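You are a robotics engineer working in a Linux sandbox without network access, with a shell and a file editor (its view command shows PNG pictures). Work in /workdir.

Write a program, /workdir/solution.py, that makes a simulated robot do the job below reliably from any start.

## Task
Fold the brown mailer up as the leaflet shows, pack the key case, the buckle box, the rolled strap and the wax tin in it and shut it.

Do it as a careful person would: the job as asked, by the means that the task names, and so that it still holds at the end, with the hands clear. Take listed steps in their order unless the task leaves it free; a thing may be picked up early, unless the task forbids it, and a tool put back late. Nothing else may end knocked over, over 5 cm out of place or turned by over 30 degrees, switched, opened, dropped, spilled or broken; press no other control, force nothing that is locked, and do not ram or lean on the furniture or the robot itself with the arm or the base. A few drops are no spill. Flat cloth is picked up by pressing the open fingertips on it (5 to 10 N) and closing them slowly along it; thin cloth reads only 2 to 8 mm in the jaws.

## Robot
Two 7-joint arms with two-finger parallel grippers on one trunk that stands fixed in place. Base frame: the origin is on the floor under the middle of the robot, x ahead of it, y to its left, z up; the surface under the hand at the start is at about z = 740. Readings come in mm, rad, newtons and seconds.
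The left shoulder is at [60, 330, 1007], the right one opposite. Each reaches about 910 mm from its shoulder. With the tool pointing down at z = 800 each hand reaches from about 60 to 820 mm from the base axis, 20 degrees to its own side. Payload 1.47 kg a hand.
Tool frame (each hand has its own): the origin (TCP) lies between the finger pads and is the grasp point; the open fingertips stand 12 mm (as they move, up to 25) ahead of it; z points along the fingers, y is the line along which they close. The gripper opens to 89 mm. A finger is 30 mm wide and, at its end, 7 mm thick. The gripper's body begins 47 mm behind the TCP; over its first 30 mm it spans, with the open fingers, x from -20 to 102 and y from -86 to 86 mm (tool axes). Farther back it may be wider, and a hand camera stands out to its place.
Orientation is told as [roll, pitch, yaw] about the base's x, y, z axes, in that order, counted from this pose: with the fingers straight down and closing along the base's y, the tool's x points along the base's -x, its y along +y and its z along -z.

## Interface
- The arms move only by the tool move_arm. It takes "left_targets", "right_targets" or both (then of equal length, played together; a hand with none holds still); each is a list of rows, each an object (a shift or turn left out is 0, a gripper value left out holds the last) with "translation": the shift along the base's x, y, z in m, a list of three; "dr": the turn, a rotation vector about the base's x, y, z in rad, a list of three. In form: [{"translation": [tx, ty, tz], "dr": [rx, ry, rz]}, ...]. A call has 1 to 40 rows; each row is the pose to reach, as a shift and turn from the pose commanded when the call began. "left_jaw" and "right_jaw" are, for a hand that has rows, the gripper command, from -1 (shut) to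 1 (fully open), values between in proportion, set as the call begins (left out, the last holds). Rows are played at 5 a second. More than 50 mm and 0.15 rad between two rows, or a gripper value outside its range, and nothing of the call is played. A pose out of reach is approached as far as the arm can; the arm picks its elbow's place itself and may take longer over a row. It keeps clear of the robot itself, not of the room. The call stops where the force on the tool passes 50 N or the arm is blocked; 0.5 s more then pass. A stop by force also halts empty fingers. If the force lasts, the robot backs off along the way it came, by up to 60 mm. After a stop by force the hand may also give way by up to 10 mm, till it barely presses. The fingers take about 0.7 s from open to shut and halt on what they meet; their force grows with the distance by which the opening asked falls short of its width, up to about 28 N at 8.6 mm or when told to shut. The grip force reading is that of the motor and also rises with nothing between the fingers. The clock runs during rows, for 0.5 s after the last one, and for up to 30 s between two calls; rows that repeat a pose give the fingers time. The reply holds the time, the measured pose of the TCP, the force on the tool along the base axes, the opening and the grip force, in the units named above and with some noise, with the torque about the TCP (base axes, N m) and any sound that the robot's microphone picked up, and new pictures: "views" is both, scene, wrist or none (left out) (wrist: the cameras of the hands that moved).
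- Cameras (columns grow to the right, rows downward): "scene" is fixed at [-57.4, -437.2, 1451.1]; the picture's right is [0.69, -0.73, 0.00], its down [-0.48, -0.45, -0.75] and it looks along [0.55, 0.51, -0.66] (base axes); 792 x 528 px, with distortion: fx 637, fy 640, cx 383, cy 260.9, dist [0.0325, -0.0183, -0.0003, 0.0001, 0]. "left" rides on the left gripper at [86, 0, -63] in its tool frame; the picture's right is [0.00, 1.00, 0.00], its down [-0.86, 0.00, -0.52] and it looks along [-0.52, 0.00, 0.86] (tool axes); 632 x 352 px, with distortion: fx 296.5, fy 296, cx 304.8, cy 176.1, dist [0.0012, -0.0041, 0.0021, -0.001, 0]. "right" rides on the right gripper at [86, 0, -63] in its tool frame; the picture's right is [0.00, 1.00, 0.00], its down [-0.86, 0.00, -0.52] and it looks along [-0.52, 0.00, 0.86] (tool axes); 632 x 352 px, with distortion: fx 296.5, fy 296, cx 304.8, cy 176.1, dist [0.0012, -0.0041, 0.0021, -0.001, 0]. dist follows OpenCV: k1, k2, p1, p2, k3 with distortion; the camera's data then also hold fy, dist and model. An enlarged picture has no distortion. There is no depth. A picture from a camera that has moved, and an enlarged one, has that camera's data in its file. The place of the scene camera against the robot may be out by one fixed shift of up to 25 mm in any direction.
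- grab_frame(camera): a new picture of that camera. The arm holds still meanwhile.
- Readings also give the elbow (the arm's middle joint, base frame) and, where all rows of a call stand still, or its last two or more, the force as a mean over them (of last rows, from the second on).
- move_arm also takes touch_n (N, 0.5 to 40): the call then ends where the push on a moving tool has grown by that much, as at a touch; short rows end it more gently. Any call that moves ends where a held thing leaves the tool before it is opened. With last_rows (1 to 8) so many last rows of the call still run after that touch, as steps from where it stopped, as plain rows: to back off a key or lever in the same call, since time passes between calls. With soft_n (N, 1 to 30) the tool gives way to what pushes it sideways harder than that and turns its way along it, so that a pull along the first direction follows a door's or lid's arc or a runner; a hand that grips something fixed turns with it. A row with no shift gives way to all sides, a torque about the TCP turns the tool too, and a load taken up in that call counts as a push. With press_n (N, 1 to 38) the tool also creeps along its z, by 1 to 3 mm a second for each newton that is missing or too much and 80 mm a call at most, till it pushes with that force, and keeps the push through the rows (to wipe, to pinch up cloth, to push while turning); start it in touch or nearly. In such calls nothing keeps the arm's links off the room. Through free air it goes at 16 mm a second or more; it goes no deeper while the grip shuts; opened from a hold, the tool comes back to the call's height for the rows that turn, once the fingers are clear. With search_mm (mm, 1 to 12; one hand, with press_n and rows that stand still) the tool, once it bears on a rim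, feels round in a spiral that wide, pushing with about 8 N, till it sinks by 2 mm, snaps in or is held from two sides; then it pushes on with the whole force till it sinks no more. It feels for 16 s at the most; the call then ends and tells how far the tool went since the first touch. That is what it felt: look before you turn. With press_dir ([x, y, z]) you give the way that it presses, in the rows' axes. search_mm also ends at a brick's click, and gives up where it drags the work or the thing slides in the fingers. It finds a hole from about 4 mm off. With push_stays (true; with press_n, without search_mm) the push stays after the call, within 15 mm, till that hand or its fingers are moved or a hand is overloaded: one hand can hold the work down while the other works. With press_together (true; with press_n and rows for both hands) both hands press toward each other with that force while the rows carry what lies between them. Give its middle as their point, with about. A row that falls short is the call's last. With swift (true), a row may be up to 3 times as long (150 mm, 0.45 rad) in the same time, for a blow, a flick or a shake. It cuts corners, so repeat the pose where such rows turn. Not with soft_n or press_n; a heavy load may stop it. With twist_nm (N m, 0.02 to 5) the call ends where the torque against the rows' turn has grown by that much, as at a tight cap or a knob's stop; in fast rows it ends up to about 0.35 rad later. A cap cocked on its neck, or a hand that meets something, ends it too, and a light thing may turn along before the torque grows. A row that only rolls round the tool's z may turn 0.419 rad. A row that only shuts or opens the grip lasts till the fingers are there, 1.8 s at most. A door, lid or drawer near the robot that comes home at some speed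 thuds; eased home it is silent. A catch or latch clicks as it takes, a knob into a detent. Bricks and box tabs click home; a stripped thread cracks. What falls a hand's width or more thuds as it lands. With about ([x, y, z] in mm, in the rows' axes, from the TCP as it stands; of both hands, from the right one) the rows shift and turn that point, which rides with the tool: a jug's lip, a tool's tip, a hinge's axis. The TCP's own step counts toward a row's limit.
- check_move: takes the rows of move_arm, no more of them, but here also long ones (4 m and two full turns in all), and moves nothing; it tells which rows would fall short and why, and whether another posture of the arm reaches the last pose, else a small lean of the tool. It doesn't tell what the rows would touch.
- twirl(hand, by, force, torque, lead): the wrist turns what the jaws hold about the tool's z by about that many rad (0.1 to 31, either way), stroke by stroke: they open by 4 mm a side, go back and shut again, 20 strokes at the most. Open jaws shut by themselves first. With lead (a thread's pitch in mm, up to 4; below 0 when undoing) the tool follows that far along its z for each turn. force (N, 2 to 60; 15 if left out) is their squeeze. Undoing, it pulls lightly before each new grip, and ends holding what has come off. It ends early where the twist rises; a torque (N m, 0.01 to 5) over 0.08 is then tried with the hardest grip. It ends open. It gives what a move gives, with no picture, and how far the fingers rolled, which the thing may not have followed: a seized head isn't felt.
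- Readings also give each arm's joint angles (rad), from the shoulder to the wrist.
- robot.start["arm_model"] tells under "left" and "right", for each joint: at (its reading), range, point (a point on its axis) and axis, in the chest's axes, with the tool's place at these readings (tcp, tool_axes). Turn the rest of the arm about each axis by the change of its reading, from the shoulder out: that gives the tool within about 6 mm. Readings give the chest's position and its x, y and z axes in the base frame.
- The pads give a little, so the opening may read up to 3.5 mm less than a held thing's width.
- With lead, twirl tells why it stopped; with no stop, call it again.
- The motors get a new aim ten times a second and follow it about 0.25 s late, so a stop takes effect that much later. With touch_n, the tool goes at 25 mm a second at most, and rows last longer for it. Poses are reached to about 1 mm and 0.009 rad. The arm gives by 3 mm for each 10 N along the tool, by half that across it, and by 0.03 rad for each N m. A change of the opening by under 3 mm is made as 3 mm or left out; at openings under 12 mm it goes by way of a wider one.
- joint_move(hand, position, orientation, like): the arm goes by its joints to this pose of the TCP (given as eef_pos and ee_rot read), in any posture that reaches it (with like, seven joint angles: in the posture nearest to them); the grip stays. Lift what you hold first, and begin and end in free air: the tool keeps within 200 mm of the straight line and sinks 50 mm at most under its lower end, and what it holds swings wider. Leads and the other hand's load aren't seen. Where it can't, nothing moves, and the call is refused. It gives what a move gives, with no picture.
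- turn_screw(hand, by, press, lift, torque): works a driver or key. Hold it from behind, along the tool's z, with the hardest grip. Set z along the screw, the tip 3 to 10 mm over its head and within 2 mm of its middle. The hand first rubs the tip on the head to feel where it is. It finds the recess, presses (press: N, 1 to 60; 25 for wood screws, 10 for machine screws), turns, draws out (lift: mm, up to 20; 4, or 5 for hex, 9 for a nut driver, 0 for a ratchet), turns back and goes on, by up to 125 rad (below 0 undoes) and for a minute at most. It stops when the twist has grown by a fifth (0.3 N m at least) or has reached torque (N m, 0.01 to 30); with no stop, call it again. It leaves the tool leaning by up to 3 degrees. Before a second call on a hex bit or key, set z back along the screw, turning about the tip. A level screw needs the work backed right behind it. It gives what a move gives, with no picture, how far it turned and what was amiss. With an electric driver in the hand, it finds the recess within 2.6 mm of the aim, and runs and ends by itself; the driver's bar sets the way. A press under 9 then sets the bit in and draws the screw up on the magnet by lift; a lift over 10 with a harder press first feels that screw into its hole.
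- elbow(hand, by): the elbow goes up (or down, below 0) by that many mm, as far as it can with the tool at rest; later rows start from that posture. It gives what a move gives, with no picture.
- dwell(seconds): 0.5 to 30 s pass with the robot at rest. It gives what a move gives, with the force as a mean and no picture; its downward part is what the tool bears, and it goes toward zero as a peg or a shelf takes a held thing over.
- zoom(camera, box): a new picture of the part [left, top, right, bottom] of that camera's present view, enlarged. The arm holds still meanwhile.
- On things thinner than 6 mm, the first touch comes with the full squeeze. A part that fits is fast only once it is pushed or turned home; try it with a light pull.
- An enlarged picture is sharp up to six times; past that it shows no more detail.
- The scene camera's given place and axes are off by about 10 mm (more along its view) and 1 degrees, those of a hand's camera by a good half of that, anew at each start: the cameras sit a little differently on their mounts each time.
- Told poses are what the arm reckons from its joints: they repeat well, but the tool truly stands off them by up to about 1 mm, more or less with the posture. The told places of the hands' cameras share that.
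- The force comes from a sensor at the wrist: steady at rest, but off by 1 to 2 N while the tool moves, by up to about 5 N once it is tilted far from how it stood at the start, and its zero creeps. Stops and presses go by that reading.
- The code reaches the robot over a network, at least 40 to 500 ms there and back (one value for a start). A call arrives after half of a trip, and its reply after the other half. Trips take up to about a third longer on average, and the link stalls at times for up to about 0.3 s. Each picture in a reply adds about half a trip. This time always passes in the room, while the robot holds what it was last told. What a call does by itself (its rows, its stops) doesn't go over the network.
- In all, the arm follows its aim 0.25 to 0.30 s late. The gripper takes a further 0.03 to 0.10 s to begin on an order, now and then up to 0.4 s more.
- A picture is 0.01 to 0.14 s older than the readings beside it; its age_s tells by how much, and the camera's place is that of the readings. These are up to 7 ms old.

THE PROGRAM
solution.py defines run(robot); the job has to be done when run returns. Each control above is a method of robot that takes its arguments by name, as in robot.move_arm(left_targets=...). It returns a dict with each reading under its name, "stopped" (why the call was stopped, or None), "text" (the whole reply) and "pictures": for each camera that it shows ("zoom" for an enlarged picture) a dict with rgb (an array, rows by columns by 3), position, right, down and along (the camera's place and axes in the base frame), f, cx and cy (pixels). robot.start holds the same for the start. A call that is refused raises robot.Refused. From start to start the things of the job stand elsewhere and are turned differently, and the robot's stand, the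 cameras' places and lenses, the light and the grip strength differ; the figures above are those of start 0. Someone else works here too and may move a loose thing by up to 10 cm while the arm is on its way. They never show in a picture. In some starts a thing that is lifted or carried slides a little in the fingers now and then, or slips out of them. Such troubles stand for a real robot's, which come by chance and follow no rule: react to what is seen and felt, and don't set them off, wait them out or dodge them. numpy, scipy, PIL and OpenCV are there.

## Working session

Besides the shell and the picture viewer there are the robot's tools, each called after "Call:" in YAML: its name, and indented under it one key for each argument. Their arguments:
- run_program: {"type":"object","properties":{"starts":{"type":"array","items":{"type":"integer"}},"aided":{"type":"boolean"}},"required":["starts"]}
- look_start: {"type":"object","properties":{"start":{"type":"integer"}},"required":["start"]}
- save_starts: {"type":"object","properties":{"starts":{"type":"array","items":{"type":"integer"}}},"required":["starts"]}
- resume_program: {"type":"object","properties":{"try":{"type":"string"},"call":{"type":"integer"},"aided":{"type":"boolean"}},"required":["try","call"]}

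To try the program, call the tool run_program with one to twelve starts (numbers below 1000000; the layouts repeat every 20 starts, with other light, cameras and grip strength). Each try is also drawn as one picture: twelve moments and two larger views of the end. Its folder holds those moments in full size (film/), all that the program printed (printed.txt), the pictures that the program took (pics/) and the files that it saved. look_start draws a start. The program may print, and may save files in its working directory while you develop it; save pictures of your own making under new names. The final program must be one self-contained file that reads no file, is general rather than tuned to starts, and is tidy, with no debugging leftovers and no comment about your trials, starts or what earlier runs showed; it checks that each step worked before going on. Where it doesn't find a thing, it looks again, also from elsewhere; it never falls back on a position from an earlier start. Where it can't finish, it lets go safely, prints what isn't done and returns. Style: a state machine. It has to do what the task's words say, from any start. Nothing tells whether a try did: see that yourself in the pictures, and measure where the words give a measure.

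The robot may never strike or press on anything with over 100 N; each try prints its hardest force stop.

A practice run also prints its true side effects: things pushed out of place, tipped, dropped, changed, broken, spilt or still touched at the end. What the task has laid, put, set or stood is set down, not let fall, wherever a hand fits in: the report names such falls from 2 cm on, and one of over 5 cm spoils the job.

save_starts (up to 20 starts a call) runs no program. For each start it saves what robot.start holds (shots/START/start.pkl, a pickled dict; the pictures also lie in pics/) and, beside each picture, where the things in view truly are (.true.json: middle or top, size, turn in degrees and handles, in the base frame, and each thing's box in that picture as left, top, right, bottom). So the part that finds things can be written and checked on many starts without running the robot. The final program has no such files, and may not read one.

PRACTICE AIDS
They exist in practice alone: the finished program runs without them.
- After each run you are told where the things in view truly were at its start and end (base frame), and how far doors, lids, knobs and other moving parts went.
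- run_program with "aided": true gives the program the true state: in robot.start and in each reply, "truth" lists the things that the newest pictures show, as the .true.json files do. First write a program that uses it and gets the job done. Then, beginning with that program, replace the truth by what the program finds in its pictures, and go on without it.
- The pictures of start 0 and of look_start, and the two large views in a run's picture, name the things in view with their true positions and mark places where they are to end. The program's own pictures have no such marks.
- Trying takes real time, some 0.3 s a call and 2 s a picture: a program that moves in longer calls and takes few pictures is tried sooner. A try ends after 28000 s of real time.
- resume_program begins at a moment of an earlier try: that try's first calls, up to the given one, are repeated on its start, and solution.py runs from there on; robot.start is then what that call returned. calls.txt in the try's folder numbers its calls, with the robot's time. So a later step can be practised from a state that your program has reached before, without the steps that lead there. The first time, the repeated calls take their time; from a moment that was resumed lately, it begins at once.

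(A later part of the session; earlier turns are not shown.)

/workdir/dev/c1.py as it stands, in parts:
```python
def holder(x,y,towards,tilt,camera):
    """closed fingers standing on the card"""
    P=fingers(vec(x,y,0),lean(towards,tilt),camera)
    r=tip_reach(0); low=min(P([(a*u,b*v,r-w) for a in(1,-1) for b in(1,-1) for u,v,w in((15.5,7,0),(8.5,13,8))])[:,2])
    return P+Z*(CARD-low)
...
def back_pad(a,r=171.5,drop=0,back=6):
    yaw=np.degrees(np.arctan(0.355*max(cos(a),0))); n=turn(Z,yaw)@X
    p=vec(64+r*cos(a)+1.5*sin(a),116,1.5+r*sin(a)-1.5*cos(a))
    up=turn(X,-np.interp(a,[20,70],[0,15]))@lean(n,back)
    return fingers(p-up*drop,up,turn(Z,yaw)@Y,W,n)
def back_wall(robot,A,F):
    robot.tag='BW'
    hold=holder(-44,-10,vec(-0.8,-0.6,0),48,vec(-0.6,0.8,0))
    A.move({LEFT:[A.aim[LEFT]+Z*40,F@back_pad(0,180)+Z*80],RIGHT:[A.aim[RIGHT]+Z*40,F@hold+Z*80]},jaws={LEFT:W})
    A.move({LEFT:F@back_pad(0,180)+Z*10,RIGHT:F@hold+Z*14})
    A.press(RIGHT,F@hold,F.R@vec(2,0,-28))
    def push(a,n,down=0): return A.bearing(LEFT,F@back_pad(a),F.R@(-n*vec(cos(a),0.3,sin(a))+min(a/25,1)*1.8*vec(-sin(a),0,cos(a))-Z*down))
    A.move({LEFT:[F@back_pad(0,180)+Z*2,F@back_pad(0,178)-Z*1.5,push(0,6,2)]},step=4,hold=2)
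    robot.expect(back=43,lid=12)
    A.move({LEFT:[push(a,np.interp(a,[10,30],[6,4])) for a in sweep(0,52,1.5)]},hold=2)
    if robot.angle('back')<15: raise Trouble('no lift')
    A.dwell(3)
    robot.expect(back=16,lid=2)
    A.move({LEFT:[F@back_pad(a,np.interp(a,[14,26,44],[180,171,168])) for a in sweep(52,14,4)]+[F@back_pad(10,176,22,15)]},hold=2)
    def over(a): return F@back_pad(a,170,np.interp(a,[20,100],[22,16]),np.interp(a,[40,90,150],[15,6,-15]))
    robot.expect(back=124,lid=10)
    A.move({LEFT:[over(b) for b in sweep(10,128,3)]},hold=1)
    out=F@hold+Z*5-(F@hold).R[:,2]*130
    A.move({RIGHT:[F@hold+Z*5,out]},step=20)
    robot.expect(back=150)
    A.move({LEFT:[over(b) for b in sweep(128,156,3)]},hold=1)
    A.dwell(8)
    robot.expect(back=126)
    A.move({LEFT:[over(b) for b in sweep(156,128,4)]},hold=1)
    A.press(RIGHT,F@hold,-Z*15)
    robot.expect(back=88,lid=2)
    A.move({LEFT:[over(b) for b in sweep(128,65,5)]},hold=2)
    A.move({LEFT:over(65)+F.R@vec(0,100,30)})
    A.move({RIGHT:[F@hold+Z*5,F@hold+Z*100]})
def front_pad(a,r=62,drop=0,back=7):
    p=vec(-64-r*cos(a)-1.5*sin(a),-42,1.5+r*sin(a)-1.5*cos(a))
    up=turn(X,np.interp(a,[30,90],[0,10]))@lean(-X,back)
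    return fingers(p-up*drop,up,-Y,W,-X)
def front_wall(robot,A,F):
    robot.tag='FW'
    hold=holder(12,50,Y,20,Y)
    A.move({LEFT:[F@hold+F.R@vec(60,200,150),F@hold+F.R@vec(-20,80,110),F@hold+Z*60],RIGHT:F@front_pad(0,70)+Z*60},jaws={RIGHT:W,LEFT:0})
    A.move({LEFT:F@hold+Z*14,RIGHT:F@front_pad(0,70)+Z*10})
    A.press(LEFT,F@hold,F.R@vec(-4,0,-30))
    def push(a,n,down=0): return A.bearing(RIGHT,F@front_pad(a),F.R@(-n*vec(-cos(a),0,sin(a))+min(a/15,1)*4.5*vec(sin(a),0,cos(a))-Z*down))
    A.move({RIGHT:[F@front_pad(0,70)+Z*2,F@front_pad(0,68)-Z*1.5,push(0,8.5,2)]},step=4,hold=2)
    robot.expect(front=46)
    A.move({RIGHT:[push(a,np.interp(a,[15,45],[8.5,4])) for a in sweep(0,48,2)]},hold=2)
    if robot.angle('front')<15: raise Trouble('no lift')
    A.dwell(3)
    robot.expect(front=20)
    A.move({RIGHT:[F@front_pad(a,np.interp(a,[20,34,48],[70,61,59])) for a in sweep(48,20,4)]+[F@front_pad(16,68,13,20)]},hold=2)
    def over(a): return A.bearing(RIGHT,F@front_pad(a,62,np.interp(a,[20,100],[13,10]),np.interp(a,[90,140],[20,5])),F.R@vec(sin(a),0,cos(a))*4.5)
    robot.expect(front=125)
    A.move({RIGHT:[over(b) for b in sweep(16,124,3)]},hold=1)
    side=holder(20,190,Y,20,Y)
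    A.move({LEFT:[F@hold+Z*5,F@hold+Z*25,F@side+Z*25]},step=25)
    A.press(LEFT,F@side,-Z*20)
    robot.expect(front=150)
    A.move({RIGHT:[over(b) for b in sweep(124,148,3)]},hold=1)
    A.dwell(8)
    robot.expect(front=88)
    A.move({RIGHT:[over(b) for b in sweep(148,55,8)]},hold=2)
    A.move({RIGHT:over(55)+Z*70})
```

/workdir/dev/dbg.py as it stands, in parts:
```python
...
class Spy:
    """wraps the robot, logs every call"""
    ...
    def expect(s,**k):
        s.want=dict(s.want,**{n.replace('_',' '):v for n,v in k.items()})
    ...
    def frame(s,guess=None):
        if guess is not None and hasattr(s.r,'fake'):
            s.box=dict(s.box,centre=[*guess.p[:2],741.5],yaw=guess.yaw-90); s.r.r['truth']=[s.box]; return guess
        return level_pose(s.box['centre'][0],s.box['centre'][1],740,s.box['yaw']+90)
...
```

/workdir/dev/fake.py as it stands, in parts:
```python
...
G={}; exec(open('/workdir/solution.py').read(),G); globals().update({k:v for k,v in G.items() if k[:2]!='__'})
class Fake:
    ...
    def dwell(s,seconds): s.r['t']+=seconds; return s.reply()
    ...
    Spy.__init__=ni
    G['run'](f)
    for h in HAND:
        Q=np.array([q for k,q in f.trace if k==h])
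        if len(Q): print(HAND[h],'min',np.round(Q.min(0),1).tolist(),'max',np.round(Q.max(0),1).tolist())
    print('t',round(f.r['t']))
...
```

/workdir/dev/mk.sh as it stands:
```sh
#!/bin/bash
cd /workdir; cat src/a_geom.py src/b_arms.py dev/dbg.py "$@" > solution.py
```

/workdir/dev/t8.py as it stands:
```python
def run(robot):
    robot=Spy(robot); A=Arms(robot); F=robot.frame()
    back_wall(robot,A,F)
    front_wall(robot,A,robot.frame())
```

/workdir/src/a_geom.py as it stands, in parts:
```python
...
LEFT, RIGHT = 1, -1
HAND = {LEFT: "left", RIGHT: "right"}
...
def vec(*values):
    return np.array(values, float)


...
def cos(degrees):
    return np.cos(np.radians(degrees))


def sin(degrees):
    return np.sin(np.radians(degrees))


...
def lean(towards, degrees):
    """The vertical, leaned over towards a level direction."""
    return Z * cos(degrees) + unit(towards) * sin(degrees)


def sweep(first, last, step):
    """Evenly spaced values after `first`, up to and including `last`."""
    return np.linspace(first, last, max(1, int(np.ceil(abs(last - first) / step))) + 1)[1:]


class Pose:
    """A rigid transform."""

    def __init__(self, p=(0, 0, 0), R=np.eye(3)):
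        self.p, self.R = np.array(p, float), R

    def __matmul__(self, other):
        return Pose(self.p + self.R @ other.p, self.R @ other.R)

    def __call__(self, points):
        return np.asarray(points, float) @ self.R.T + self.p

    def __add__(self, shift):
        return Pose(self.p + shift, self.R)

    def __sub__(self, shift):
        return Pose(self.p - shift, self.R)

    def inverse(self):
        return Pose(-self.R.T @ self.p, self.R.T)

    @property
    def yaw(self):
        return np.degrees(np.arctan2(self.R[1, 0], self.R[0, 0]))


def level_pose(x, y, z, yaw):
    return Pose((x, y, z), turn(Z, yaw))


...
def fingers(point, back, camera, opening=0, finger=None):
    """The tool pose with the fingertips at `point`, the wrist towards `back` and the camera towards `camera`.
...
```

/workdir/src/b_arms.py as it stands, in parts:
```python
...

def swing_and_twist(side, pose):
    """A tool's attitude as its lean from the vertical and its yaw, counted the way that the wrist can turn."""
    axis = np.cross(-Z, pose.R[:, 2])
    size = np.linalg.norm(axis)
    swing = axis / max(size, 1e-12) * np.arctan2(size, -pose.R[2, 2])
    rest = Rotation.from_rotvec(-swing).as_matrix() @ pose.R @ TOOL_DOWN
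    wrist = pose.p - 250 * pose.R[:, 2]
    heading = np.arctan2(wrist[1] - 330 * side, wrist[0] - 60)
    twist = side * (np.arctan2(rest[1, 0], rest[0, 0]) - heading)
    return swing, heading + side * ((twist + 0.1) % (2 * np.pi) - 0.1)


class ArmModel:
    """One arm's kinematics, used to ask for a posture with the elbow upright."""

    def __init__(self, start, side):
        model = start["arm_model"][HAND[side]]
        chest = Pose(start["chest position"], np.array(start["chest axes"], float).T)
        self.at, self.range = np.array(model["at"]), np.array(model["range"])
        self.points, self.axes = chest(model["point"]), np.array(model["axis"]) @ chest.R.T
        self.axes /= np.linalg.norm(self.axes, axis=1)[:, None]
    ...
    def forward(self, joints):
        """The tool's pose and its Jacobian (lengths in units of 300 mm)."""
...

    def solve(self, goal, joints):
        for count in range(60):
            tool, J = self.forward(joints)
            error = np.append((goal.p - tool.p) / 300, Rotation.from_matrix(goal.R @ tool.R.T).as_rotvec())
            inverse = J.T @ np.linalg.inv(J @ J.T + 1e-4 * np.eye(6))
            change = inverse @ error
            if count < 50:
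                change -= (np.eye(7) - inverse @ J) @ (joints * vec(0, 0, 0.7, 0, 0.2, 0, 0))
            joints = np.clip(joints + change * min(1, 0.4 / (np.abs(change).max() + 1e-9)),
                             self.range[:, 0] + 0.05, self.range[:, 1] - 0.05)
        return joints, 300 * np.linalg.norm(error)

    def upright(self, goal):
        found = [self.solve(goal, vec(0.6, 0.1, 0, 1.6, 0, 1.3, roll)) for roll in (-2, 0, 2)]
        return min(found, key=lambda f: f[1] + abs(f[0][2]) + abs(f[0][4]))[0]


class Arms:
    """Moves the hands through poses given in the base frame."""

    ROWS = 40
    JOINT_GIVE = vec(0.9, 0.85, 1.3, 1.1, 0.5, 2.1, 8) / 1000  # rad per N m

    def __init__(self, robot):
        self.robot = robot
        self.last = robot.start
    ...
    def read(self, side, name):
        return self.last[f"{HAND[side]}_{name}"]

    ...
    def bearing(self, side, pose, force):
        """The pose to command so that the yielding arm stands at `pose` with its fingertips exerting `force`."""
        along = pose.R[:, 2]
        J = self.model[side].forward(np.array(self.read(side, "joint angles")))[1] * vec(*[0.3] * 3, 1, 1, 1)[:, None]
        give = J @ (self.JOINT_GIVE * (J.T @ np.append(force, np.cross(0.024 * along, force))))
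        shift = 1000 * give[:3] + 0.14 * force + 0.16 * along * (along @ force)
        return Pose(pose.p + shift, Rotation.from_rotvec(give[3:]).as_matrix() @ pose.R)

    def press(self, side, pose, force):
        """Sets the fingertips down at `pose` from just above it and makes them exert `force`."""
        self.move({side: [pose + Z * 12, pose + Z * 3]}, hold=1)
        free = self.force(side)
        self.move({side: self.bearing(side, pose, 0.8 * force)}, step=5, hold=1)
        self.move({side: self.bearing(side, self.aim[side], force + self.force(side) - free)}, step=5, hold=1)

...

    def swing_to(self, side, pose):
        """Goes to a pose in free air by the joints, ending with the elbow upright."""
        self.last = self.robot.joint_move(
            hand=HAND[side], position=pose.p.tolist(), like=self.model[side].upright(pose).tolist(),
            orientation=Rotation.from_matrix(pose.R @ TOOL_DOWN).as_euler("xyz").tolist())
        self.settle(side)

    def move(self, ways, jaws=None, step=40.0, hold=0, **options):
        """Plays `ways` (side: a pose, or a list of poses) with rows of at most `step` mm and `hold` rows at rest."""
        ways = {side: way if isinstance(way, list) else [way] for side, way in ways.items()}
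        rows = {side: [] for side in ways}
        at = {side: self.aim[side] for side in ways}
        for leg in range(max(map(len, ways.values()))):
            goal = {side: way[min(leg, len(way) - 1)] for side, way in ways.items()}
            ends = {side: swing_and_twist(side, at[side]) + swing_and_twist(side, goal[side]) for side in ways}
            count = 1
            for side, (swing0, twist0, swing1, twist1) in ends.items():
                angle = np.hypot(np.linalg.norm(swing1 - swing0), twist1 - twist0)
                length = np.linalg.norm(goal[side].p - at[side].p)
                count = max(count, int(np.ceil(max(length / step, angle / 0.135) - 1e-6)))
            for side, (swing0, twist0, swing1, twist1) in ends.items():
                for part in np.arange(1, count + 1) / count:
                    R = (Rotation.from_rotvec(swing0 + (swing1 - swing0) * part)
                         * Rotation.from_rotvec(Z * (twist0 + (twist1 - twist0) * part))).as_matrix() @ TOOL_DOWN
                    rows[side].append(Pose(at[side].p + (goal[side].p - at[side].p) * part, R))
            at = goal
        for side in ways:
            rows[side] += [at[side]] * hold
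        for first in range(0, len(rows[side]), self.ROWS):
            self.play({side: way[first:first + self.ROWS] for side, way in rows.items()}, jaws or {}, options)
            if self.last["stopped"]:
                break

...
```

```bash
cd /workdir; python3 - <<'EOF'
s=open('dev/fake.py').read()
s=s.replace("    G['run'](f)","    Arms.bearing=lambda self,side,pose,force:pose\n    G['run'](f)")
open('dev/fake.py','w').write(s)
s=open('dev/c1.py').read()
a=s.index("    def over(a): return F@back_pad"); b=s.index("def front_pad")
s=s[:a]+"""    def over(a): return F@back_pad(a,170,np.interp(a,[20,100],[22,16]),np.interp(a,[40,90,150],[15,6,14]))
    robot.expect(back=100,lid=10)
    A.move({LEFT:[over(b) for b in sweep(10,106,3)]},hold=10)
    robot.expect(back=50,lid=2)
    A.move({LEFT:[over(b) for b in sweep(106,38,6)]})
    side=holder(-15,-145,-Y,45,-X)
    A.move({RIGHT:[F@hold+Z*5,F@hold+Z*20,F@side+Z*20]},step=25)
    A.press(RIGHT,F@side,-Z*28)
    robot.expect(back=150,lid=8)
    A.move({LEFT:[over(b) for b in sweep(38,155,3.2)]},hold=1)
    A.dwell(8)
    robot.expect(back=88,lid=2)
    A.move({LEFT:[over(b) for b in sweep(155,68,6)]},hold=1)
    A.move({LEFT:over(68)+F.R@vec(0,100,30),RIGHT:[F@side+Z*5,F@side+Z*60]})
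"""+s[b:]
a=s.index("    def over(a): return A.bearing(RIGHT")
s=s[:a]+"""    def over(a): return A.bearing(RIGHT,F@front_pad(a,62,np.interp(a,[20,100],[13,10]),20),F.R@vec(sin(a),0,cos(a))*4.5)
    robot.expect(front=100)
    A.move({RIGHT:[over(b) for b in sweep(16,98,3)]},hold=10)
    robot.expect(front=50)
    A.move({RIGHT:[over(b) for b in sweep(98,38,6)]})
    side=holder(22,145,Y,22,Y)
    A.move({LEFT:[F@hold+Z*5,F@hold+Z*15,F@side+Z*15]},step=25)
    A.press(LEFT,F@side,-Z*30)
    robot.expect(front=150)
    A.move({RIGHT:[over(b) for b in sweep(38,146,3)]},hold=1)
    A.dwell(8)
    robot.expect(front=88)
    A.move({RIGHT:[over(b) for b in sweep(146,62,8)]},hold=1)
    A.move({RIGHT:over(62)+Z*70,LEFT:F@side+Z*15})
    A.dwell(5)
"""
s=s.replace("hold=holder(12,50,Y,20,Y)","hold=holder(2,50,Y,20,Y)")
open('dev/c1.py','w').write(s)
EOF
dev/mk.sh dev/c1.py dev/t8.py; time python3 dev/fake.py 11 024 6
```

```text
0 t16  L[-0 -0 0]w0 R[-0 -0 -0]w0 (426,232,0) 7/0 
21 t92 FW L[-0 -0 0]w0 R[-0 -0 -0]w60 (426,232,0) 7/0  right hand out of reach row 22 by 8 q=[1.48, 0.95, -1.0, 1.5, -2.0, -1.05, 3.05]
22 t93 FW L[-0 -0 0]w0 R[-0 -0 -0]w60 (426,232,0) 7/0  right hand out of reach row 0 by 636 q=[1.55, 1.53, -1.73, 0.96, -1.57, -1.62, 3.05]
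23 t94 FW L[-0 -0 0]w0 R[-0 -0 -0]w60 (426,232,0) 7/0  right hand out of reach row 0 by 633 q=[1.56, 1.56, -1.7, 0.99, -1.56, -1.58, 3.05]
27 t100 FW L[-0 -0 0]w0 R[-0 -0 -0]w60 (426,232,0) 7/0  right hand out of reach row 0 by 632 q=[1.57, 1.58, -1.66, 1.0, -1.57, -1.52, 3.05]
28 t106 FW L[-0 -0 0]w0 R[-0 -0 -0]w60 (426,232,0) 7/0 front=46 right hand out of reach row 0 by 637 q=[1.53, 1.59, -1.64, 0.95, -1.57, -1.51, 3.05]
30 t112 FW L[-0 -0 0]w0 R[-0 -0 -0]w60 (426,232,0) 7/0 front=20 right hand out of reach row 0 by 631 q=[1.48, 1.52, -1.66, 0.9, -1.57, -1.54, 3.05]
31 t120 FW L[-0 -0 0]w0 R[-0 -0 -0]w60 (426,232,0) 7/0 front=100 right hand out of reach row 0 by 619 q=[1.76, 1.65, -1.76, 1.25, -1.57, -1.4, 3.05]Traceback (most recent call last):
  File "/workdir/dev/fake.py", line 66, in <module>
    G['run'](f)
    ~~~~~~~~^^^
  File "<string>", line 426, in run
  File "<string>", line 412, in front_wall
  File "<string>", line 273, in move
  File "<string>", line 286, in play
  File "<string>", line 337, in g
RuntimeError: short twice

real	0m2.214s
user	0m2.076s
sys	0m0.258s
```

```bash
cd /workdir; python3 - <<'EOF'
s=open('dev/c1.py').read()
s=s.replace("W=60\n","""def ready(A,F,goals,jaws):
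    '''up and out to each hand's own side, round by the joints, and in to above the goal'''
    def post(s,R): return Pose(F(vec(-30,s*270,170)),R)
    A.move({s:[Pose(np.append(A.aim[s].p[:2],max(A.aim[s].p[2],F.p[2]+130)),A.aim[s].R),post(s,A.aim[s].R)] for s in goals},jaws={s:jaws[s] for s in goals})
    for s,g in goals.items(): A.swing_to(s,post(s,(F@g).R))
    A.move({s:[F@Pose(np.append(g.p[:2],max(g.p[2],130)),g.R),F@g] for s,g in goals.items()})
W=60
""")
s=s.replace("""    A.move({LEFT:[A.aim[LEFT]+Z*40,F@back_pad(0,180)+Z*80],RIGHT:[A.aim[RIGHT]+Z*40,F@hold+Z*80]},jaws={LEFT:W})
    A.move({LEFT:F@back_pad(0,180)+Z*10,RIGHT:F@hold+Z*14})
""","""    ready(A,F,{LEFT:back_pad(0,180)+Z*10,RIGHT:hold+Z*14},{LEFT:W,RIGHT:0})
""")
s=s.replace("""    A.move({LEFT:[F@hold+F.R@vec(60,200,150),F@hold+F.R@vec(-20,80,110),F@hold+Z*60],RIGHT:F@front_pad(0,70)+Z*60},jaws={RIGHT:W,LEFT:0})
    A.move({LEFT:F@hold+Z*14,RIGHT:F@front_pad(0,70)+Z*10})
""","""    ready(A,F,{LEFT:hold+Z*14,RIGHT:front_pad(0,70)+Z*10},{LEFT:0,RIGHT:W})
""")
s=s.replace("over(68)+F.R@vec(0,100,30)","over(68)+F.R@vec(0,130,30)")
open('dev/c1.py','w').write(s)
EOF
dev/mk.sh dev/c1.py dev/t8.py; time python3 dev/fake.py 11 024 6
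```

```text
0 t16  L[-0 -0 0]w0 R[-0 -0 -0]w0 (426,232,0) 7/0 
left min [-0.8, -0.6, -0.2, 1.5, -0.1, 0.5, -0.3] max [-0.2, 0.7, 0.4, 2.9, 0.7, 1.3, 2.0]
right min [-1.1, -0.0, -0.1, 1.5, -0.8, -0.7, -2.5] max [1.3, 1.1, 1.6, 2.8, 1.1, 1.1, 3.1]
t 170
6 BW R.rib/floor 1@1; R.rib/front 2@1
11 BW L.rib/lid -4@12; L.rib/l wing -4@12
12 BW L.rib/l wing -0@40
14 BW L.rib/l wing -3@2; L.blackbox/tuck 2@12
17 BW R.rib/r outer 2@1
19 BW L.rib/l wing -4@31
34 FW R.rib/front -4@17
36 FW L.knuck/l wing 0@4; L.body/l wing 2@5; L.link/l wing 2@4
37 FW L.body/l wing 3@1
40 FW R.link/lid 2@37; R.rib/front 2@37
real	0m27.323s
user	0m27.364s
sys	0m0.112s
```

```bash
cd /workdir; python3 - <<'EOF'
import pickle,numpy as np
p=None
for e in pickle.load(open('fake/log.pkl','rb')):
    q=np.round(e['right_joint angles'],1)
    if p is None or np.abs(q-p).max()>.15: print(e['n'],e['what'],q.tolist())
    p=q
EOF
```

```text
0 start [0.6, 0.7, 0.1, 1.5, -0.1, 1.0, 0.6]
1 move_arm [0.6, 0.1, 0.1, 2.1, -0.0, 0.9, 0.5]
3 joint_move [0.5, -0.1, -0.0, 2.8, -0.5, -0.4, -1.3]
4 move_arm [1.1, 0.7, 0.2, 2.1, 0.8, -0.6, -2.0]
15 move_arm [-0.5, 1.1, 1.1, 2.2, -0.7, 0.2, -2.4]
22 move_arm [-0.6, 1.0, 1.2, 2.3, -0.7, 0.2, -2.3]
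23 move_arm [-1.1, 1.1, 1.6, 2.4, -0.6, 0.6, -2.5]
25 joint_move [0.7, 0.0, -0.0, 2.2, -0.1, 0.8, 2.2]
26 move_arm [1.0, 0.6, 0.1, 1.9, -0.3, 0.7, 2.8]
33 move_arm [1.2, 0.5, -0.1, 2.0, -0.5, 0.5, 3.1]
34 move_arm [1.0, 0.5, -0.0, 2.0, -0.4, 0.4, 2.8]
35 move_arm [1.2, 0.5, -0.1, 2.0, -0.5, 0.5, 3.0]
40 move_arm [1.0, 0.6, -0.0, 1.8, -0.4, 0.4, 2.7]
42 move_arm [1.1, 0.5, -0.1, 2.0, -0.5, 0.5, 2.9]
43 move_arm [1.1, 0.3, -0.0, 1.9, -0.4, 0.6, 2.8]
```

```bash
cd /workdir; python3 - <<'EOF'
import json,glob,numpy as np
for n in range(20):
    D={}
    for f in glob.glob(f'shots/{n}/pics/*.true.json'):
        for t in json.load(open(f))['things']: D[t['name']]=t
    b=D['brown mailer']; o=[(k,t) for k,t in D.items() if 'mailer' not in k and 'centre' in t and k not in('key case','buckle box','rolled strap','wax tin')]
    print(n,b['centre'][:2],round(b['yaw']+90),[(k[:12],t['centre'][:2],t['yaw']) for k,t in o])
EOF
cat dev/ortho.py | head -40
```

```text
0 [453.0, 189.0] 18 [('spares board', [432.0, -280.0], -54.0)]
import sys; sys.path.insert(0,'/workdir/dev')
from lib0 import *
import glob
def ortho(p,c,psi,z,X,Y,s):
    # image: rows = -X (lid at top), cols = -Y
    xs=np.arange(X[1],X[0],-1/s); ys=np.arange(Y[1],Y[0],-1/s)
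    G=np.stack(np.meshgrid(xs,ys,indexing='ij'),-1)
    P=np.concatenate([G,np.zeros(G.shape[:2]+(1,))],-1)@rz(psi).T+V(c[0],c[1],z)
    uv=project(p,P).astype(np.float32)
    return cv2.remap(p['rgb'],uv[...,0],uv[...,1],cv2.INTER_CUBIC)
def grid(im,X,Y,s,st=20):
    im=im.copy()
    for x in range(int(np.ceil(X[0]/st))*st,X[1],st):
        r=int((X[1]-x)*s); ov=im.copy(); cv2.line(ov,(0,r),(im.shape[1],r),(255,255,255),1); im=cv2.addWeighted(im,.8,ov,.2,0); cv2.putText(im,str(x),(2,r),0,.4,(255,255,0),1)
    for y in range(int(np.ceil(Y[0]/st))*st,Y[1],st):
        r=int((Y[1]-y)*s); ov=im.copy(); cv2.line(ov,(r,0),(r,im.shape[0]),(255,255,255),1); im=cv2.addWeighted(im,.8,ov,.2,0); cv2.putText(im,str(y),(r-10,12),0,.4,(255,255,0),1)
    return im
if __name__=='__main__':
    X=(-150,330);Y=(-260,260);s=3
    acc=0;w=0
    for f in sorted(glob.glob('runs/003_start4/z??.pkl')):
        p=pickle.load(open(f,'rb')); im=ortho(p,(400,254),2,743,X,Y,s).astype(float); m=cv2.erode((im.sum(2)>0).astype(np.uint8),np.ones((7,7)))[...,None]
        acc=acc+im*m; w=w+m
    im=(acc/np.maximum(w,1)).astype(np.uint8)
    Image.fromarray(grid(im,X,Y,s)).save('pics/ortho.png')Traceback (most recent call last):
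  File "<stdin>", line 7, in <module>
KeyError: 'yaw'
```

View /workdir/pics/ortho.png

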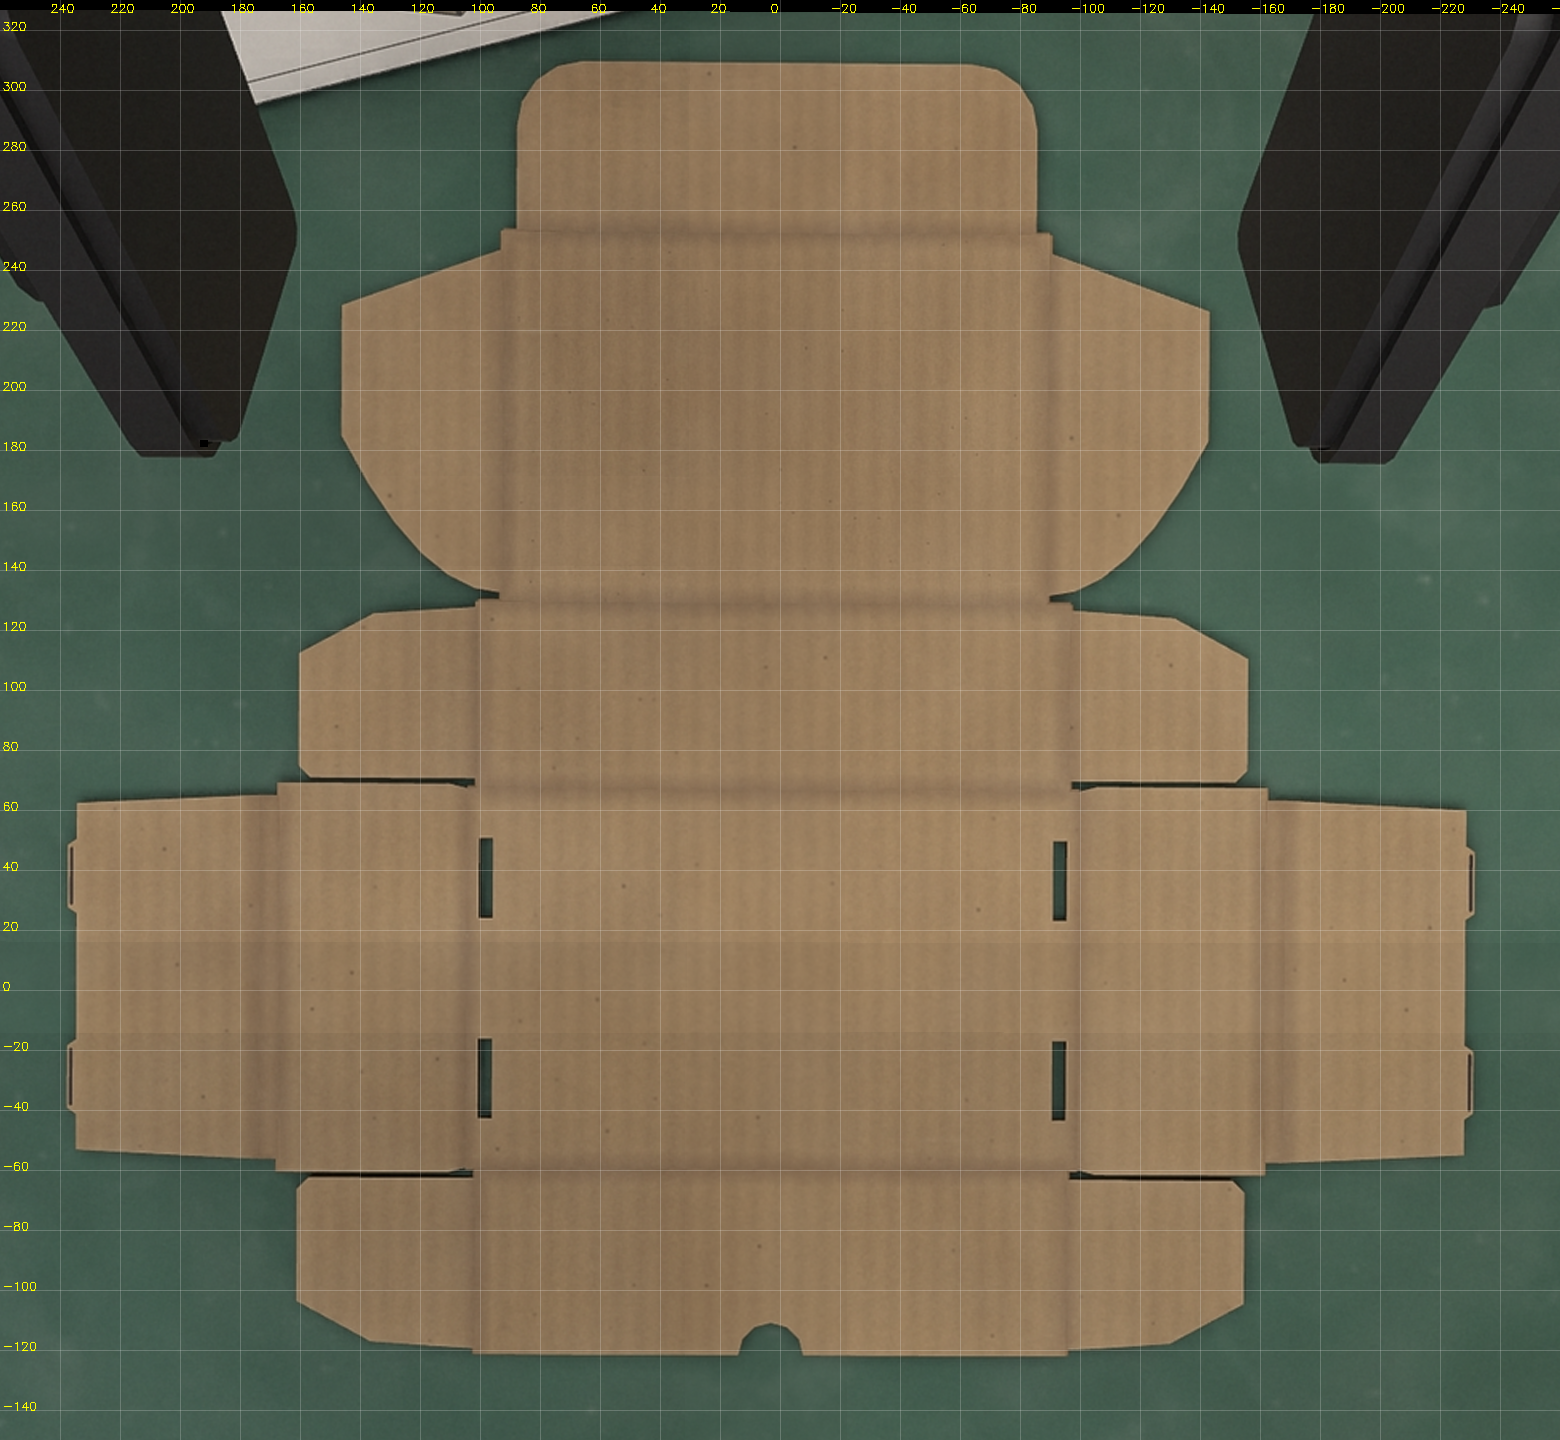

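```bash
cd /workdir; python3 - <<'EOF'
import json,glob,numpy as np
for n in range(20):
    D={}
    for f in glob.glob(f'shots/{n}/pics/*.true.json'):
        for t in json.load(open(f))['things']: D[t['name']]=t
    b=D['brown mailer']; o=[(k,t) for k,t in D.items() if 'mailer' not in k and 'centre' in t and k not in('key case','buckle box','rolled strap','wax tin')]
    print(n,b['centre'][:2],round(b.get('yaw',999)+90),[(k[:12],t['centre'][:2],t.get('yaw')) for k,t in o])
EOF
cat dev/over.py
```

```text
0 [453.0, 189.0] 18 [('spares board', [432.0, -280.0], -54.0)]
1 [551.0, 246.0] -38 [('spares board', [597.0, -193.0], 160.0), ('lining', [529.0, -506.0], None)]
2 [426.0, 134.0] 19 [('spares board', [376.0, -288.0], 126.0)]
3 [439.0, 241.0] 14 [('spares board', [496.0, -204.0], 140.0)]
4 [400.0, 254.0] 2 [('spares board', [333.0, -203.0], 13.0)]
5 [415.0, 307.0] -41 [('spares board', [386.0, -193.0], -16.0)]
6 [449.0, 151.0] -7 [('spares board', [584.0, -241.0], -171.0)]
7 [381.0, 316.0] 14 [('spares board', [505.0, -162.0], -159.0)]
8 [403.0, 235.0] -25 [('spares board', [410.0, -202.0], -87.0)]
9 [350.0, 283.0] 32 [('spares board', [443.0, -139.0], -135.0), ('lining', [429.0, -456.0], None)]
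10 [382.0, 216.0] -4 [('spares board', [529.0, -174.0], 96.0)]
11 [425.0, 232.0] -17 [('spares board', [513.0, -195.0], 82.0)]
12 [392.0, 213.0] -18 [('spares board', [404.0, -181.0], -13.0)]
13 [380.0, 258.0] -8 [('spares board', [495.0, -215.0], 7.0)]
14 [410.0, 285.0] 30 [('spares board', [502.0, -136.0], -166.0)]
15 [317.0, 176.0] -3 []
16 [445.0, 118.0] -21 []
17 [435.0, 246.0] -37 [('spares board', [410.0, -150.0], -10.0)]
18 [332.0, 289.0] -1 [('spares board', [382.0, -122.0], -109.0)]
19 [550.0, 254.0] 6 [('spares board', [555.0, -223.0], -127.0), ('lining', [529.0, -506.0], None)]
import sys; sys.path.insert(0,'/workdir/dev')
from ortho import *
ims=[]
X=(50,1050);Y=(-500,700);s=0.33
for n in range(20):
    st=pickle.load(open(f'shots/{n}/start.pkl','rb'))
    im=None
    for cam in('left','right','scene'):
        p=st['pictures'][cam]
        xs=np.arange(X[1],X[0],-1/s); ys=np.arange(Y[1],Y[0],-1/s)
        G=np.stack(np.meshgrid(xs,ys,indexing='ij'),-1); P=np.concatenate([G,np.full(G.shape[:2]+(1,),740.)],-1)
        o=ortho(p,(0,0),0,740,X,Y,s); o[((P-p['position'])@p['along'])<50]=0
        if im is None: im=o
        else:
            m=o.sum(2)>0
            if cam=='scene':
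                white=(o.min(2)>140)&(im.sum(2)>0); m&=~white
            else: m&=im.sum(2)==0
            im[m]=o[m]
    im=grid(im,X,Y,s,200); cv2.putText(im,str(n),(180,320),0,1,(255,0,0),2); ims.append(im)
Image.fromarray(np.vstack([np.hstack(ims[i:i+4]) for i in range(0,20,4)])).save('pics/over.png')
```

View /workdir/pics/over.png

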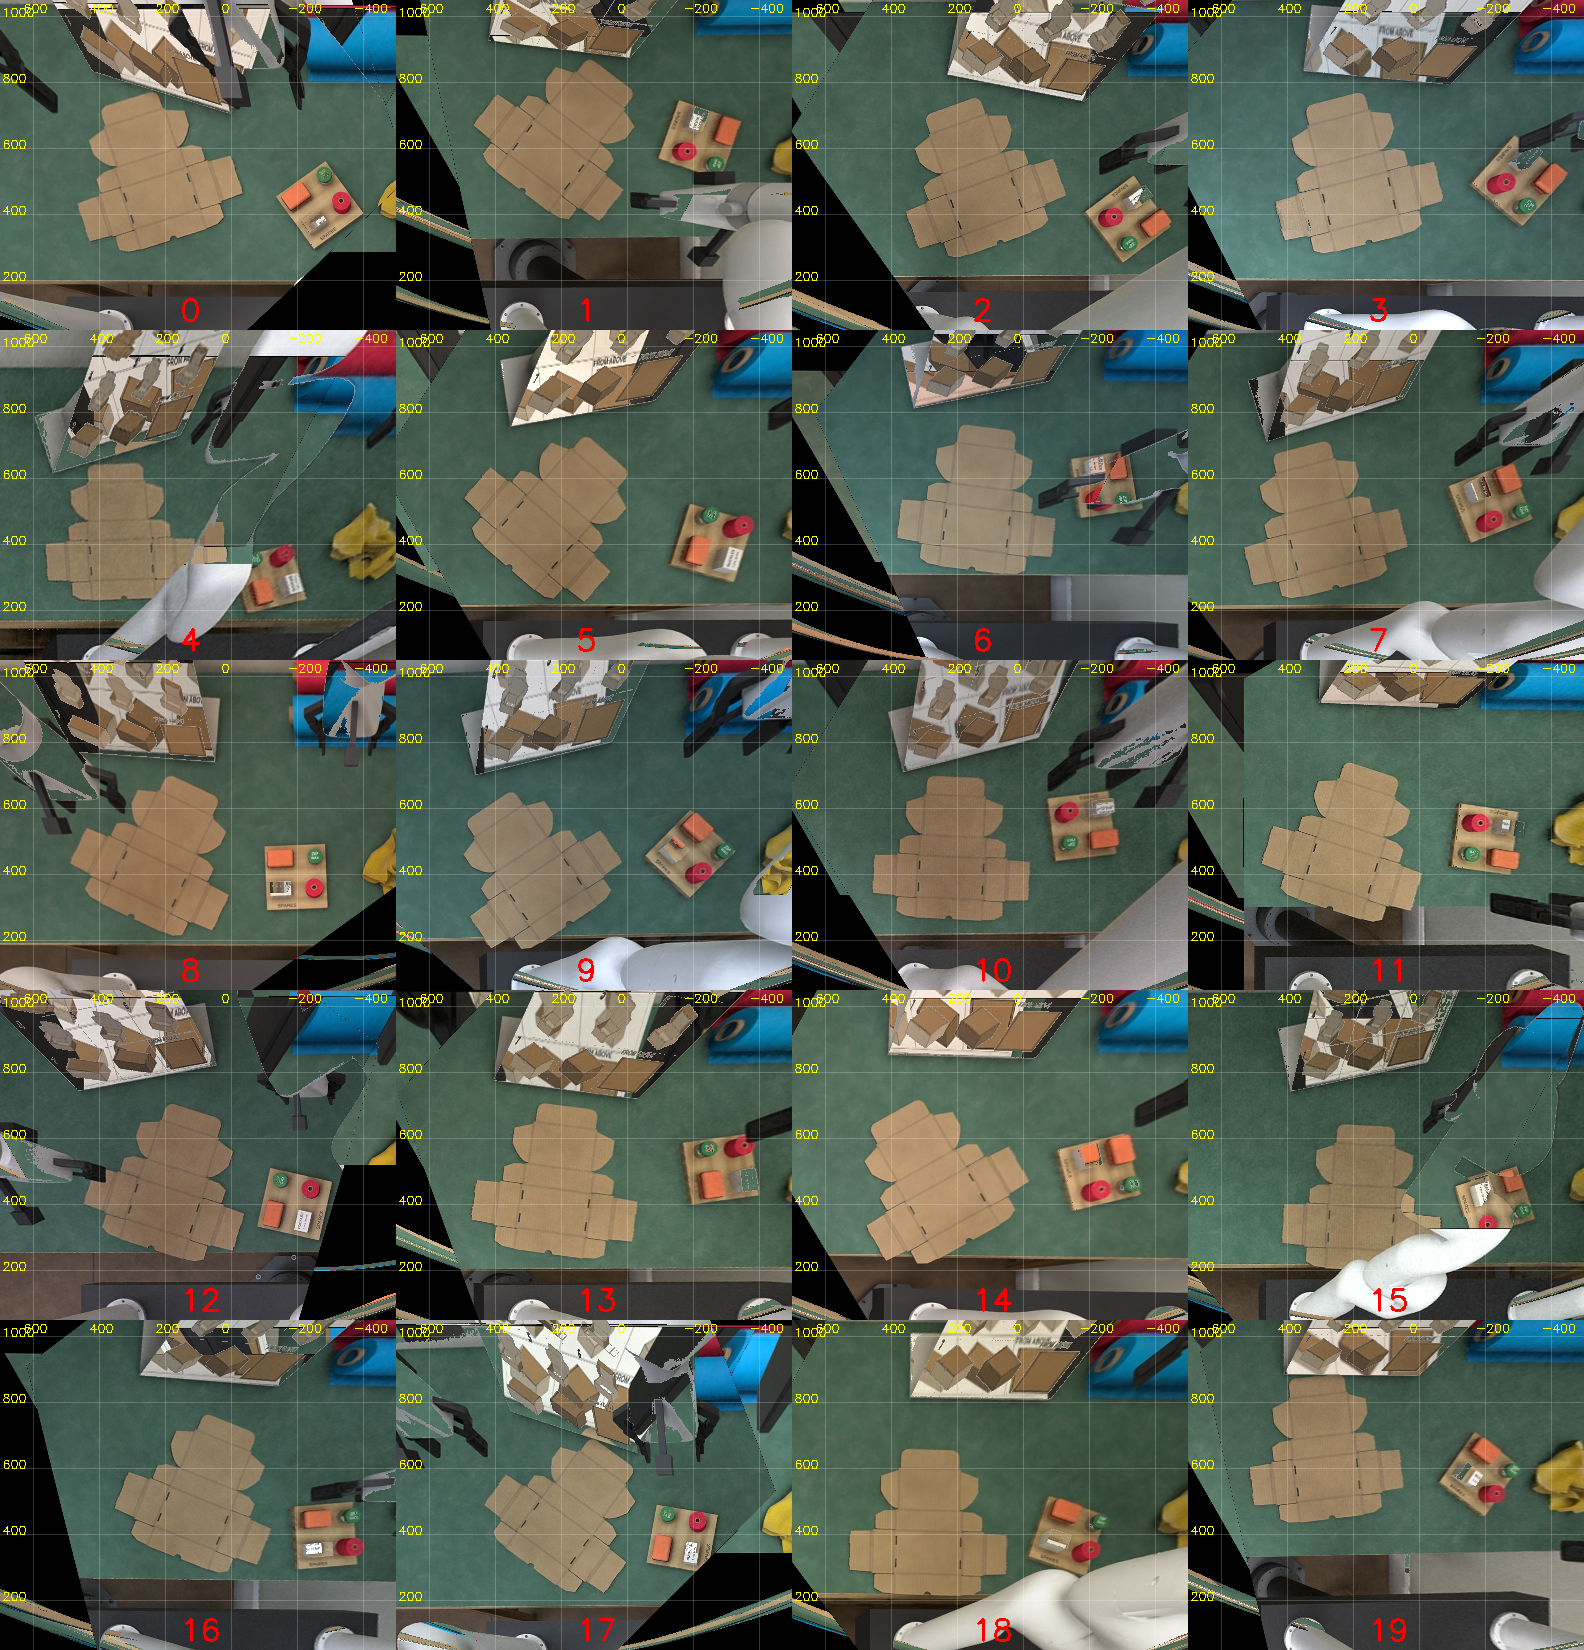

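```bash
cd /workdir; python3 - <<'EOF'
s=open('src/b_arms.py').read()
a=s.index("def swing_and_twist"); b=s.index("class ArmModel")
s=s[:a]+s[b:]
a=s.index("    def solve("); b=s.index("class Arms")
s=s[:a]+'''    @staticmethod
    def strain(joints):
        """How far each joint is from where it leaves the arm most freedom."""
        return joints * vec(0, 0, 0.7, 0, 0.3, 0, 0) + 2 * np.eye(7)[6] * (joints[6] - np.clip(joints[6], -2.2, 2.2))

    def solve(self, goal, joints, relax=0):
        """The joints that reach `goal`, after `relax` steps of easing the posture, and by how much they miss it."""
        for count in range(relax + 8):
            tool, J = self.forward(joints)
            error = np.append((goal.p - tool.p) / 300, Rotation.from_matrix(goal.R @ tool.R.T).as_rotvec())
            inverse = J.T @ np.linalg.inv(J @ J.T + 1e-4 * np.eye(6))
            change = inverse @ error - (count < relax) * 0.6 * (np.eye(7) - inverse @ J) @ self.strain(joints)
            joints = np.clip(joints + change * min(1, 0.4 / (np.abs(change).max() + 1e-9)),
                             self.range[:, 0] + 0.05, self.range[:, 1] - 0.05)
        return joints, 300 * np.linalg.norm(error)

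    def posture(self, pose, then):
        """Joints for `pose` from which a straight move to `then` ends in an easy posture."""
        found = [self.solve(then, vec(0.6, 0.1, 0, 1.6, 0, 1.3, roll), 50) for roll in (-2.5, 0, 2.5)]
        joints = min(found, key=lambda f: f[1] + np.abs(self.strain(f[0])).sum())[0]
        for part in sweep(0, 1, 0.125):
            joints = self.solve(then.towards(pose, part), joints)[0]
        return joints


'''+s[b:]
s=s.replace('''    def swing_to(self, side, pose):
        """Goes to a pose in free air by the joints, ending with the elbow upright."""''','''    def swing_to(self, side, pose, then):
        """Goes to a pose in free air by the joints, in a posture fit for working at `then`."""''').replace("upright(pose)","posture(pose, then)")
a=s.index("            ends = {side: swing"); b=s.index("            at = goal")
s=s[:a]+'''            need = [max(np.linalg.norm(goal[side].p - at[side].p) / step,
                        Rotation.from_matrix(goal[side].R @ at[side].R.T).magnitude() / 0.14) for side in ways]
            count = max(1, int(np.ceil(max(need) - 1e-6)))
            for side in ways:
                rows[side] += [at[side].towards(goal[side], (row + 1) / count) for row in range(count)]
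'''+s[b:]
open('src/b_arms.py','w').write(s)
s=open('src/a_geom.py').read()
s=s.replace('''    @property
    def yaw''','''    def towards(self, other, part):
        R = Rotation.from_rotvec(part * Rotation.from_matrix(other.R @ self.R.T).as_rotvec()).as_matrix()
        return Pose(self.p + part * (other.p - self.p), R @ self.R)

    @property
    def yaw''')
open('src/a_geom.py','w').write(s)
s=open('dev/c1.py').read()
s=s.replace("A.swing_to(s,post(s,(F@g).R))","A.swing_to(s,post(s,(F@g).R),F@g)")
s=s.replace("hold=holder(-44,-10,vec(-0.8,-0.6,0),48,vec(-0.6,0.8,0))","hold=holder(-35,0,vec(-1,-0.3,0),25,vec(0.3,1,0))")
s=s.replace("side=holder(-15,-145,-Y,45,-X)","side=holder(-15,-198,-Y,15,X)").replace("A.move({RIGHT:[F@hold+Z*5,F@hold+Z*20,F@side+Z*20]},step=25)","A.move({RIGHT:[F@hold+Z*5,F@hold+Z*20,F@(hold+vec(-20,-198,20)),F@side+Z*20]},step=30)")
s+='''
def drag(robot,A,F,G):
    robot.tag='drag'
    way=1 if F.yaw>G.yaw else -1
    def foot(s,gap,z): return fingers(vec(s*way*(65+15.5+gap),s*(159.5+7+gap),z),Z,X)
    for s in HAND: A.swing_to(s,F@foot(s,8,200),F.towards(G,.5)@foot(s,8,0))
    A.move({s:F@foot(s,8,15) for s in HAND},jaws={LEFT:0,RIGHT:0})
    A.move({s:[F@foot(s,8,-1.5),F@foot(s,0.5,-1.5)] for s in HAND},step=5,hold=1)
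    A.move({s:[F.towards(G,f)@foot(s,0.5,-1.5) for f in sweep(0,1,0.1)] for s in HAND},step=15,hold=1)
    A.move({s:[G@foot(s,6,2),G@foot(s,6,60)] for s in HAND},step=20)
def floor_hold(s): return holder(-3,s*50,s*Y,20,s*Y)
def ears(robot,A,F,s):
    robot.tag='ears'
    def tip(way,g,r=42,gap=0):
        d=vec(-way*sin(g),s*cos(g),0); n=vec(way*cos(g),s*sin(g),0)
        p=vec(way*64,s*100,22)+d*r+n*(1.5+gap)+vec(9*np.tanh(3*n[0]),12.7*np.tanh(3*n[1]),0)
        return fingers(p,lean(s*Y,33),s*Y)
    for way,name in((-1,'front'),(1,'back')):
        key={f'{HAND[s]}_{name}_ear':0}; k=list(key)[0]
        if way==-1:
            ready(A,F,{s:tip(way,0,45,18),-s:floor_hold(-s)+Z*14},{LEFT:0,RIGHT:0})
            A.press(-s,F@floor_hold(-s),-Z*25)
        else:
            A.move({s:[F@(tip(way,0,45,18)+s*Y*60),F@tip(way,0,45,18)]})
        robot.expect(**{k:140})
        A.move({s:[F@tip(way,g) for g in sweep(-10,145,5)]},hold=2)
        A.dwell(7)
        robot.expect(**{k:80})
        A.move({s:[F@tip(way,g) for g in sweep(145,55,10)]+[F@(tip(way,55)+s*Y*60)]},hold=1)
'''
open('dev/c1.py','w').write(s)
s=open('dev/fake.py').read()
s=s.replace("print(HAND[h],'min'","print(HAND[h],'min'")
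s+='''    if os.environ.get('Q'):
        for h in os.environ['Q']:
            h={'L':'left','R':'right'}[h]; p=None
            for e in f.spy.log:
                q=np.round(e[h+'_joint angles'],1)
                if p is None or np.abs(q-p).max()>.35: print(h[0],e['n'],e['tag'],e['what'][:5],q.tolist()); p=q
'''
open('dev/fake.py','w').write(s)
EOF
cat > dev/t8.py <<'EOF'
def run(robot):
    robot=Spy(robot); A=Arms(robot); F=robot.frame()
    G=level_pose(425,232,740,18); drag(robot,A,F,G)
    back_wall(robot,A,robot.frame(G))
    front_wall(robot,A,robot.frame())
    ears(robot,A,robot.frame(),LEFT)
    ears(robot,A,robot.frame(),RIGHT)
EOF
dev/mk.sh dev/c1.py dev/t8.py; time Q=R python3 dev/fake.py 11
```

```text
0 t0  L[0 0 0]w89 R[0 0 0]w89 (425,232,-0) -17/0 
left min [-0.6, -0.8, -0.4, 1.7, -0.1, 0.4, -0.6] max [0.1, 0.6, 0.2, 3.1, 1.1, 1.3, 2.1]
right min [0.4, 0.0, -0.4, 1.3, -0.6, -0.0, -0.9] max [1.5, 0.9, 0.2, 2.4, 1.0, 1.1, 2.6]
t 291
17 BW L.rib/lid -4@12; L.rib/l wing -4@12
18 BW L.rib/l wing -0@40
20 BW L.rib/l wing -3@2; L.blackbox/tuck 2@12
25 BW L.rib/l wing -4@31
40 FW R.rib/front -4@17
42 FW L.knuck/l wing 0@4; L.body/l wing 2@5; L.link/l wing 2@4
43 FW L.body/l wing 3@1
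46 FW R.link/lid 2@37; R.rib/front 2@37
58 ears L.rib/l front ear -0@3; L.link/l front ear 3@33
62 ears L.body/l wing -11@33; L.link/l wing -9@33; L.knuck/l wing -9@33; L.rib/l back ear 0@27
64 ears L.knuck/l wing -5@2; L.link/l wing -4@2; L.body/l wing -2@6
72 ears R.rib/r front ear 1@27
76 ears R.body/r wing -11@33; R.link/r wing -9@33; R.knuck/r wing -9@33; R.rib/r back ear 0@27
78 ears R.knuck/r wing -5@2; R.link/r wing -4@2; R.body/r wing -2@6
r 0  start [1.7, -0.8, -1.2, 2.1, -0.7, 1.5, -2.4]
r 2 drag joint [0.8, 0.2, -0.0, 1.7, 0.0, 1.2, 1.0]
r 3 drag move_ [0.8, 0.5, -0.0, 1.9, 0.0, 0.7, 1.0]
r 5 drag move_ [0.7, 0.9, 0.1, 1.3, -0.1, 0.9, 0.4]
r 7 BW move_ [0.5, 0.2, 0.1, 2.0, -0.0, 1.0, 0.3]
r 9 BW joint [0.8, -0.0, -0.1, 2.4, -0.0, 0.3, -1.0]
r 10 BW move_ [1.2, 0.6, -0.1, 1.9, -0.5, 0.3, -0.1]
r 21 BW move_ [0.5, 0.5, 0.2, 2.0, 0.3, 0.6, 0.1]
r 31 FW joint [1.0, 0.1, -0.4, 2.1, 0.0, 0.8, 1.9]
r 32 FW move_ [1.2, 0.5, -0.2, 2.0, 0.0, 0.6, 2.3]
r 51 ears move_ [1.1, 0.0, -0.4, 2.3, -0.0, 0.4, 1.9]
r 53 ears joint [0.4, 0.2, 0.1, 2.0, 0.4, 0.9, 1.5]
r 54 ears move_ [0.7, 0.7, 0.2, 1.7, 0.3, 0.6, 1.8]
r 65 ears move_ [0.4, 0.2, 0.1, 2.0, 0.4, 0.9, 1.5]
r 68 ears move_ [0.6, 0.4, 0.2, 2.2, 1.0, 0.5, 1.1]
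r 75 ears move_ [0.5, 0.8, 0.0, 1.5, 0.7, 0.8, 1.3]
real	0m31.666s
user	0m31.348s
sys	0m0.340s
```

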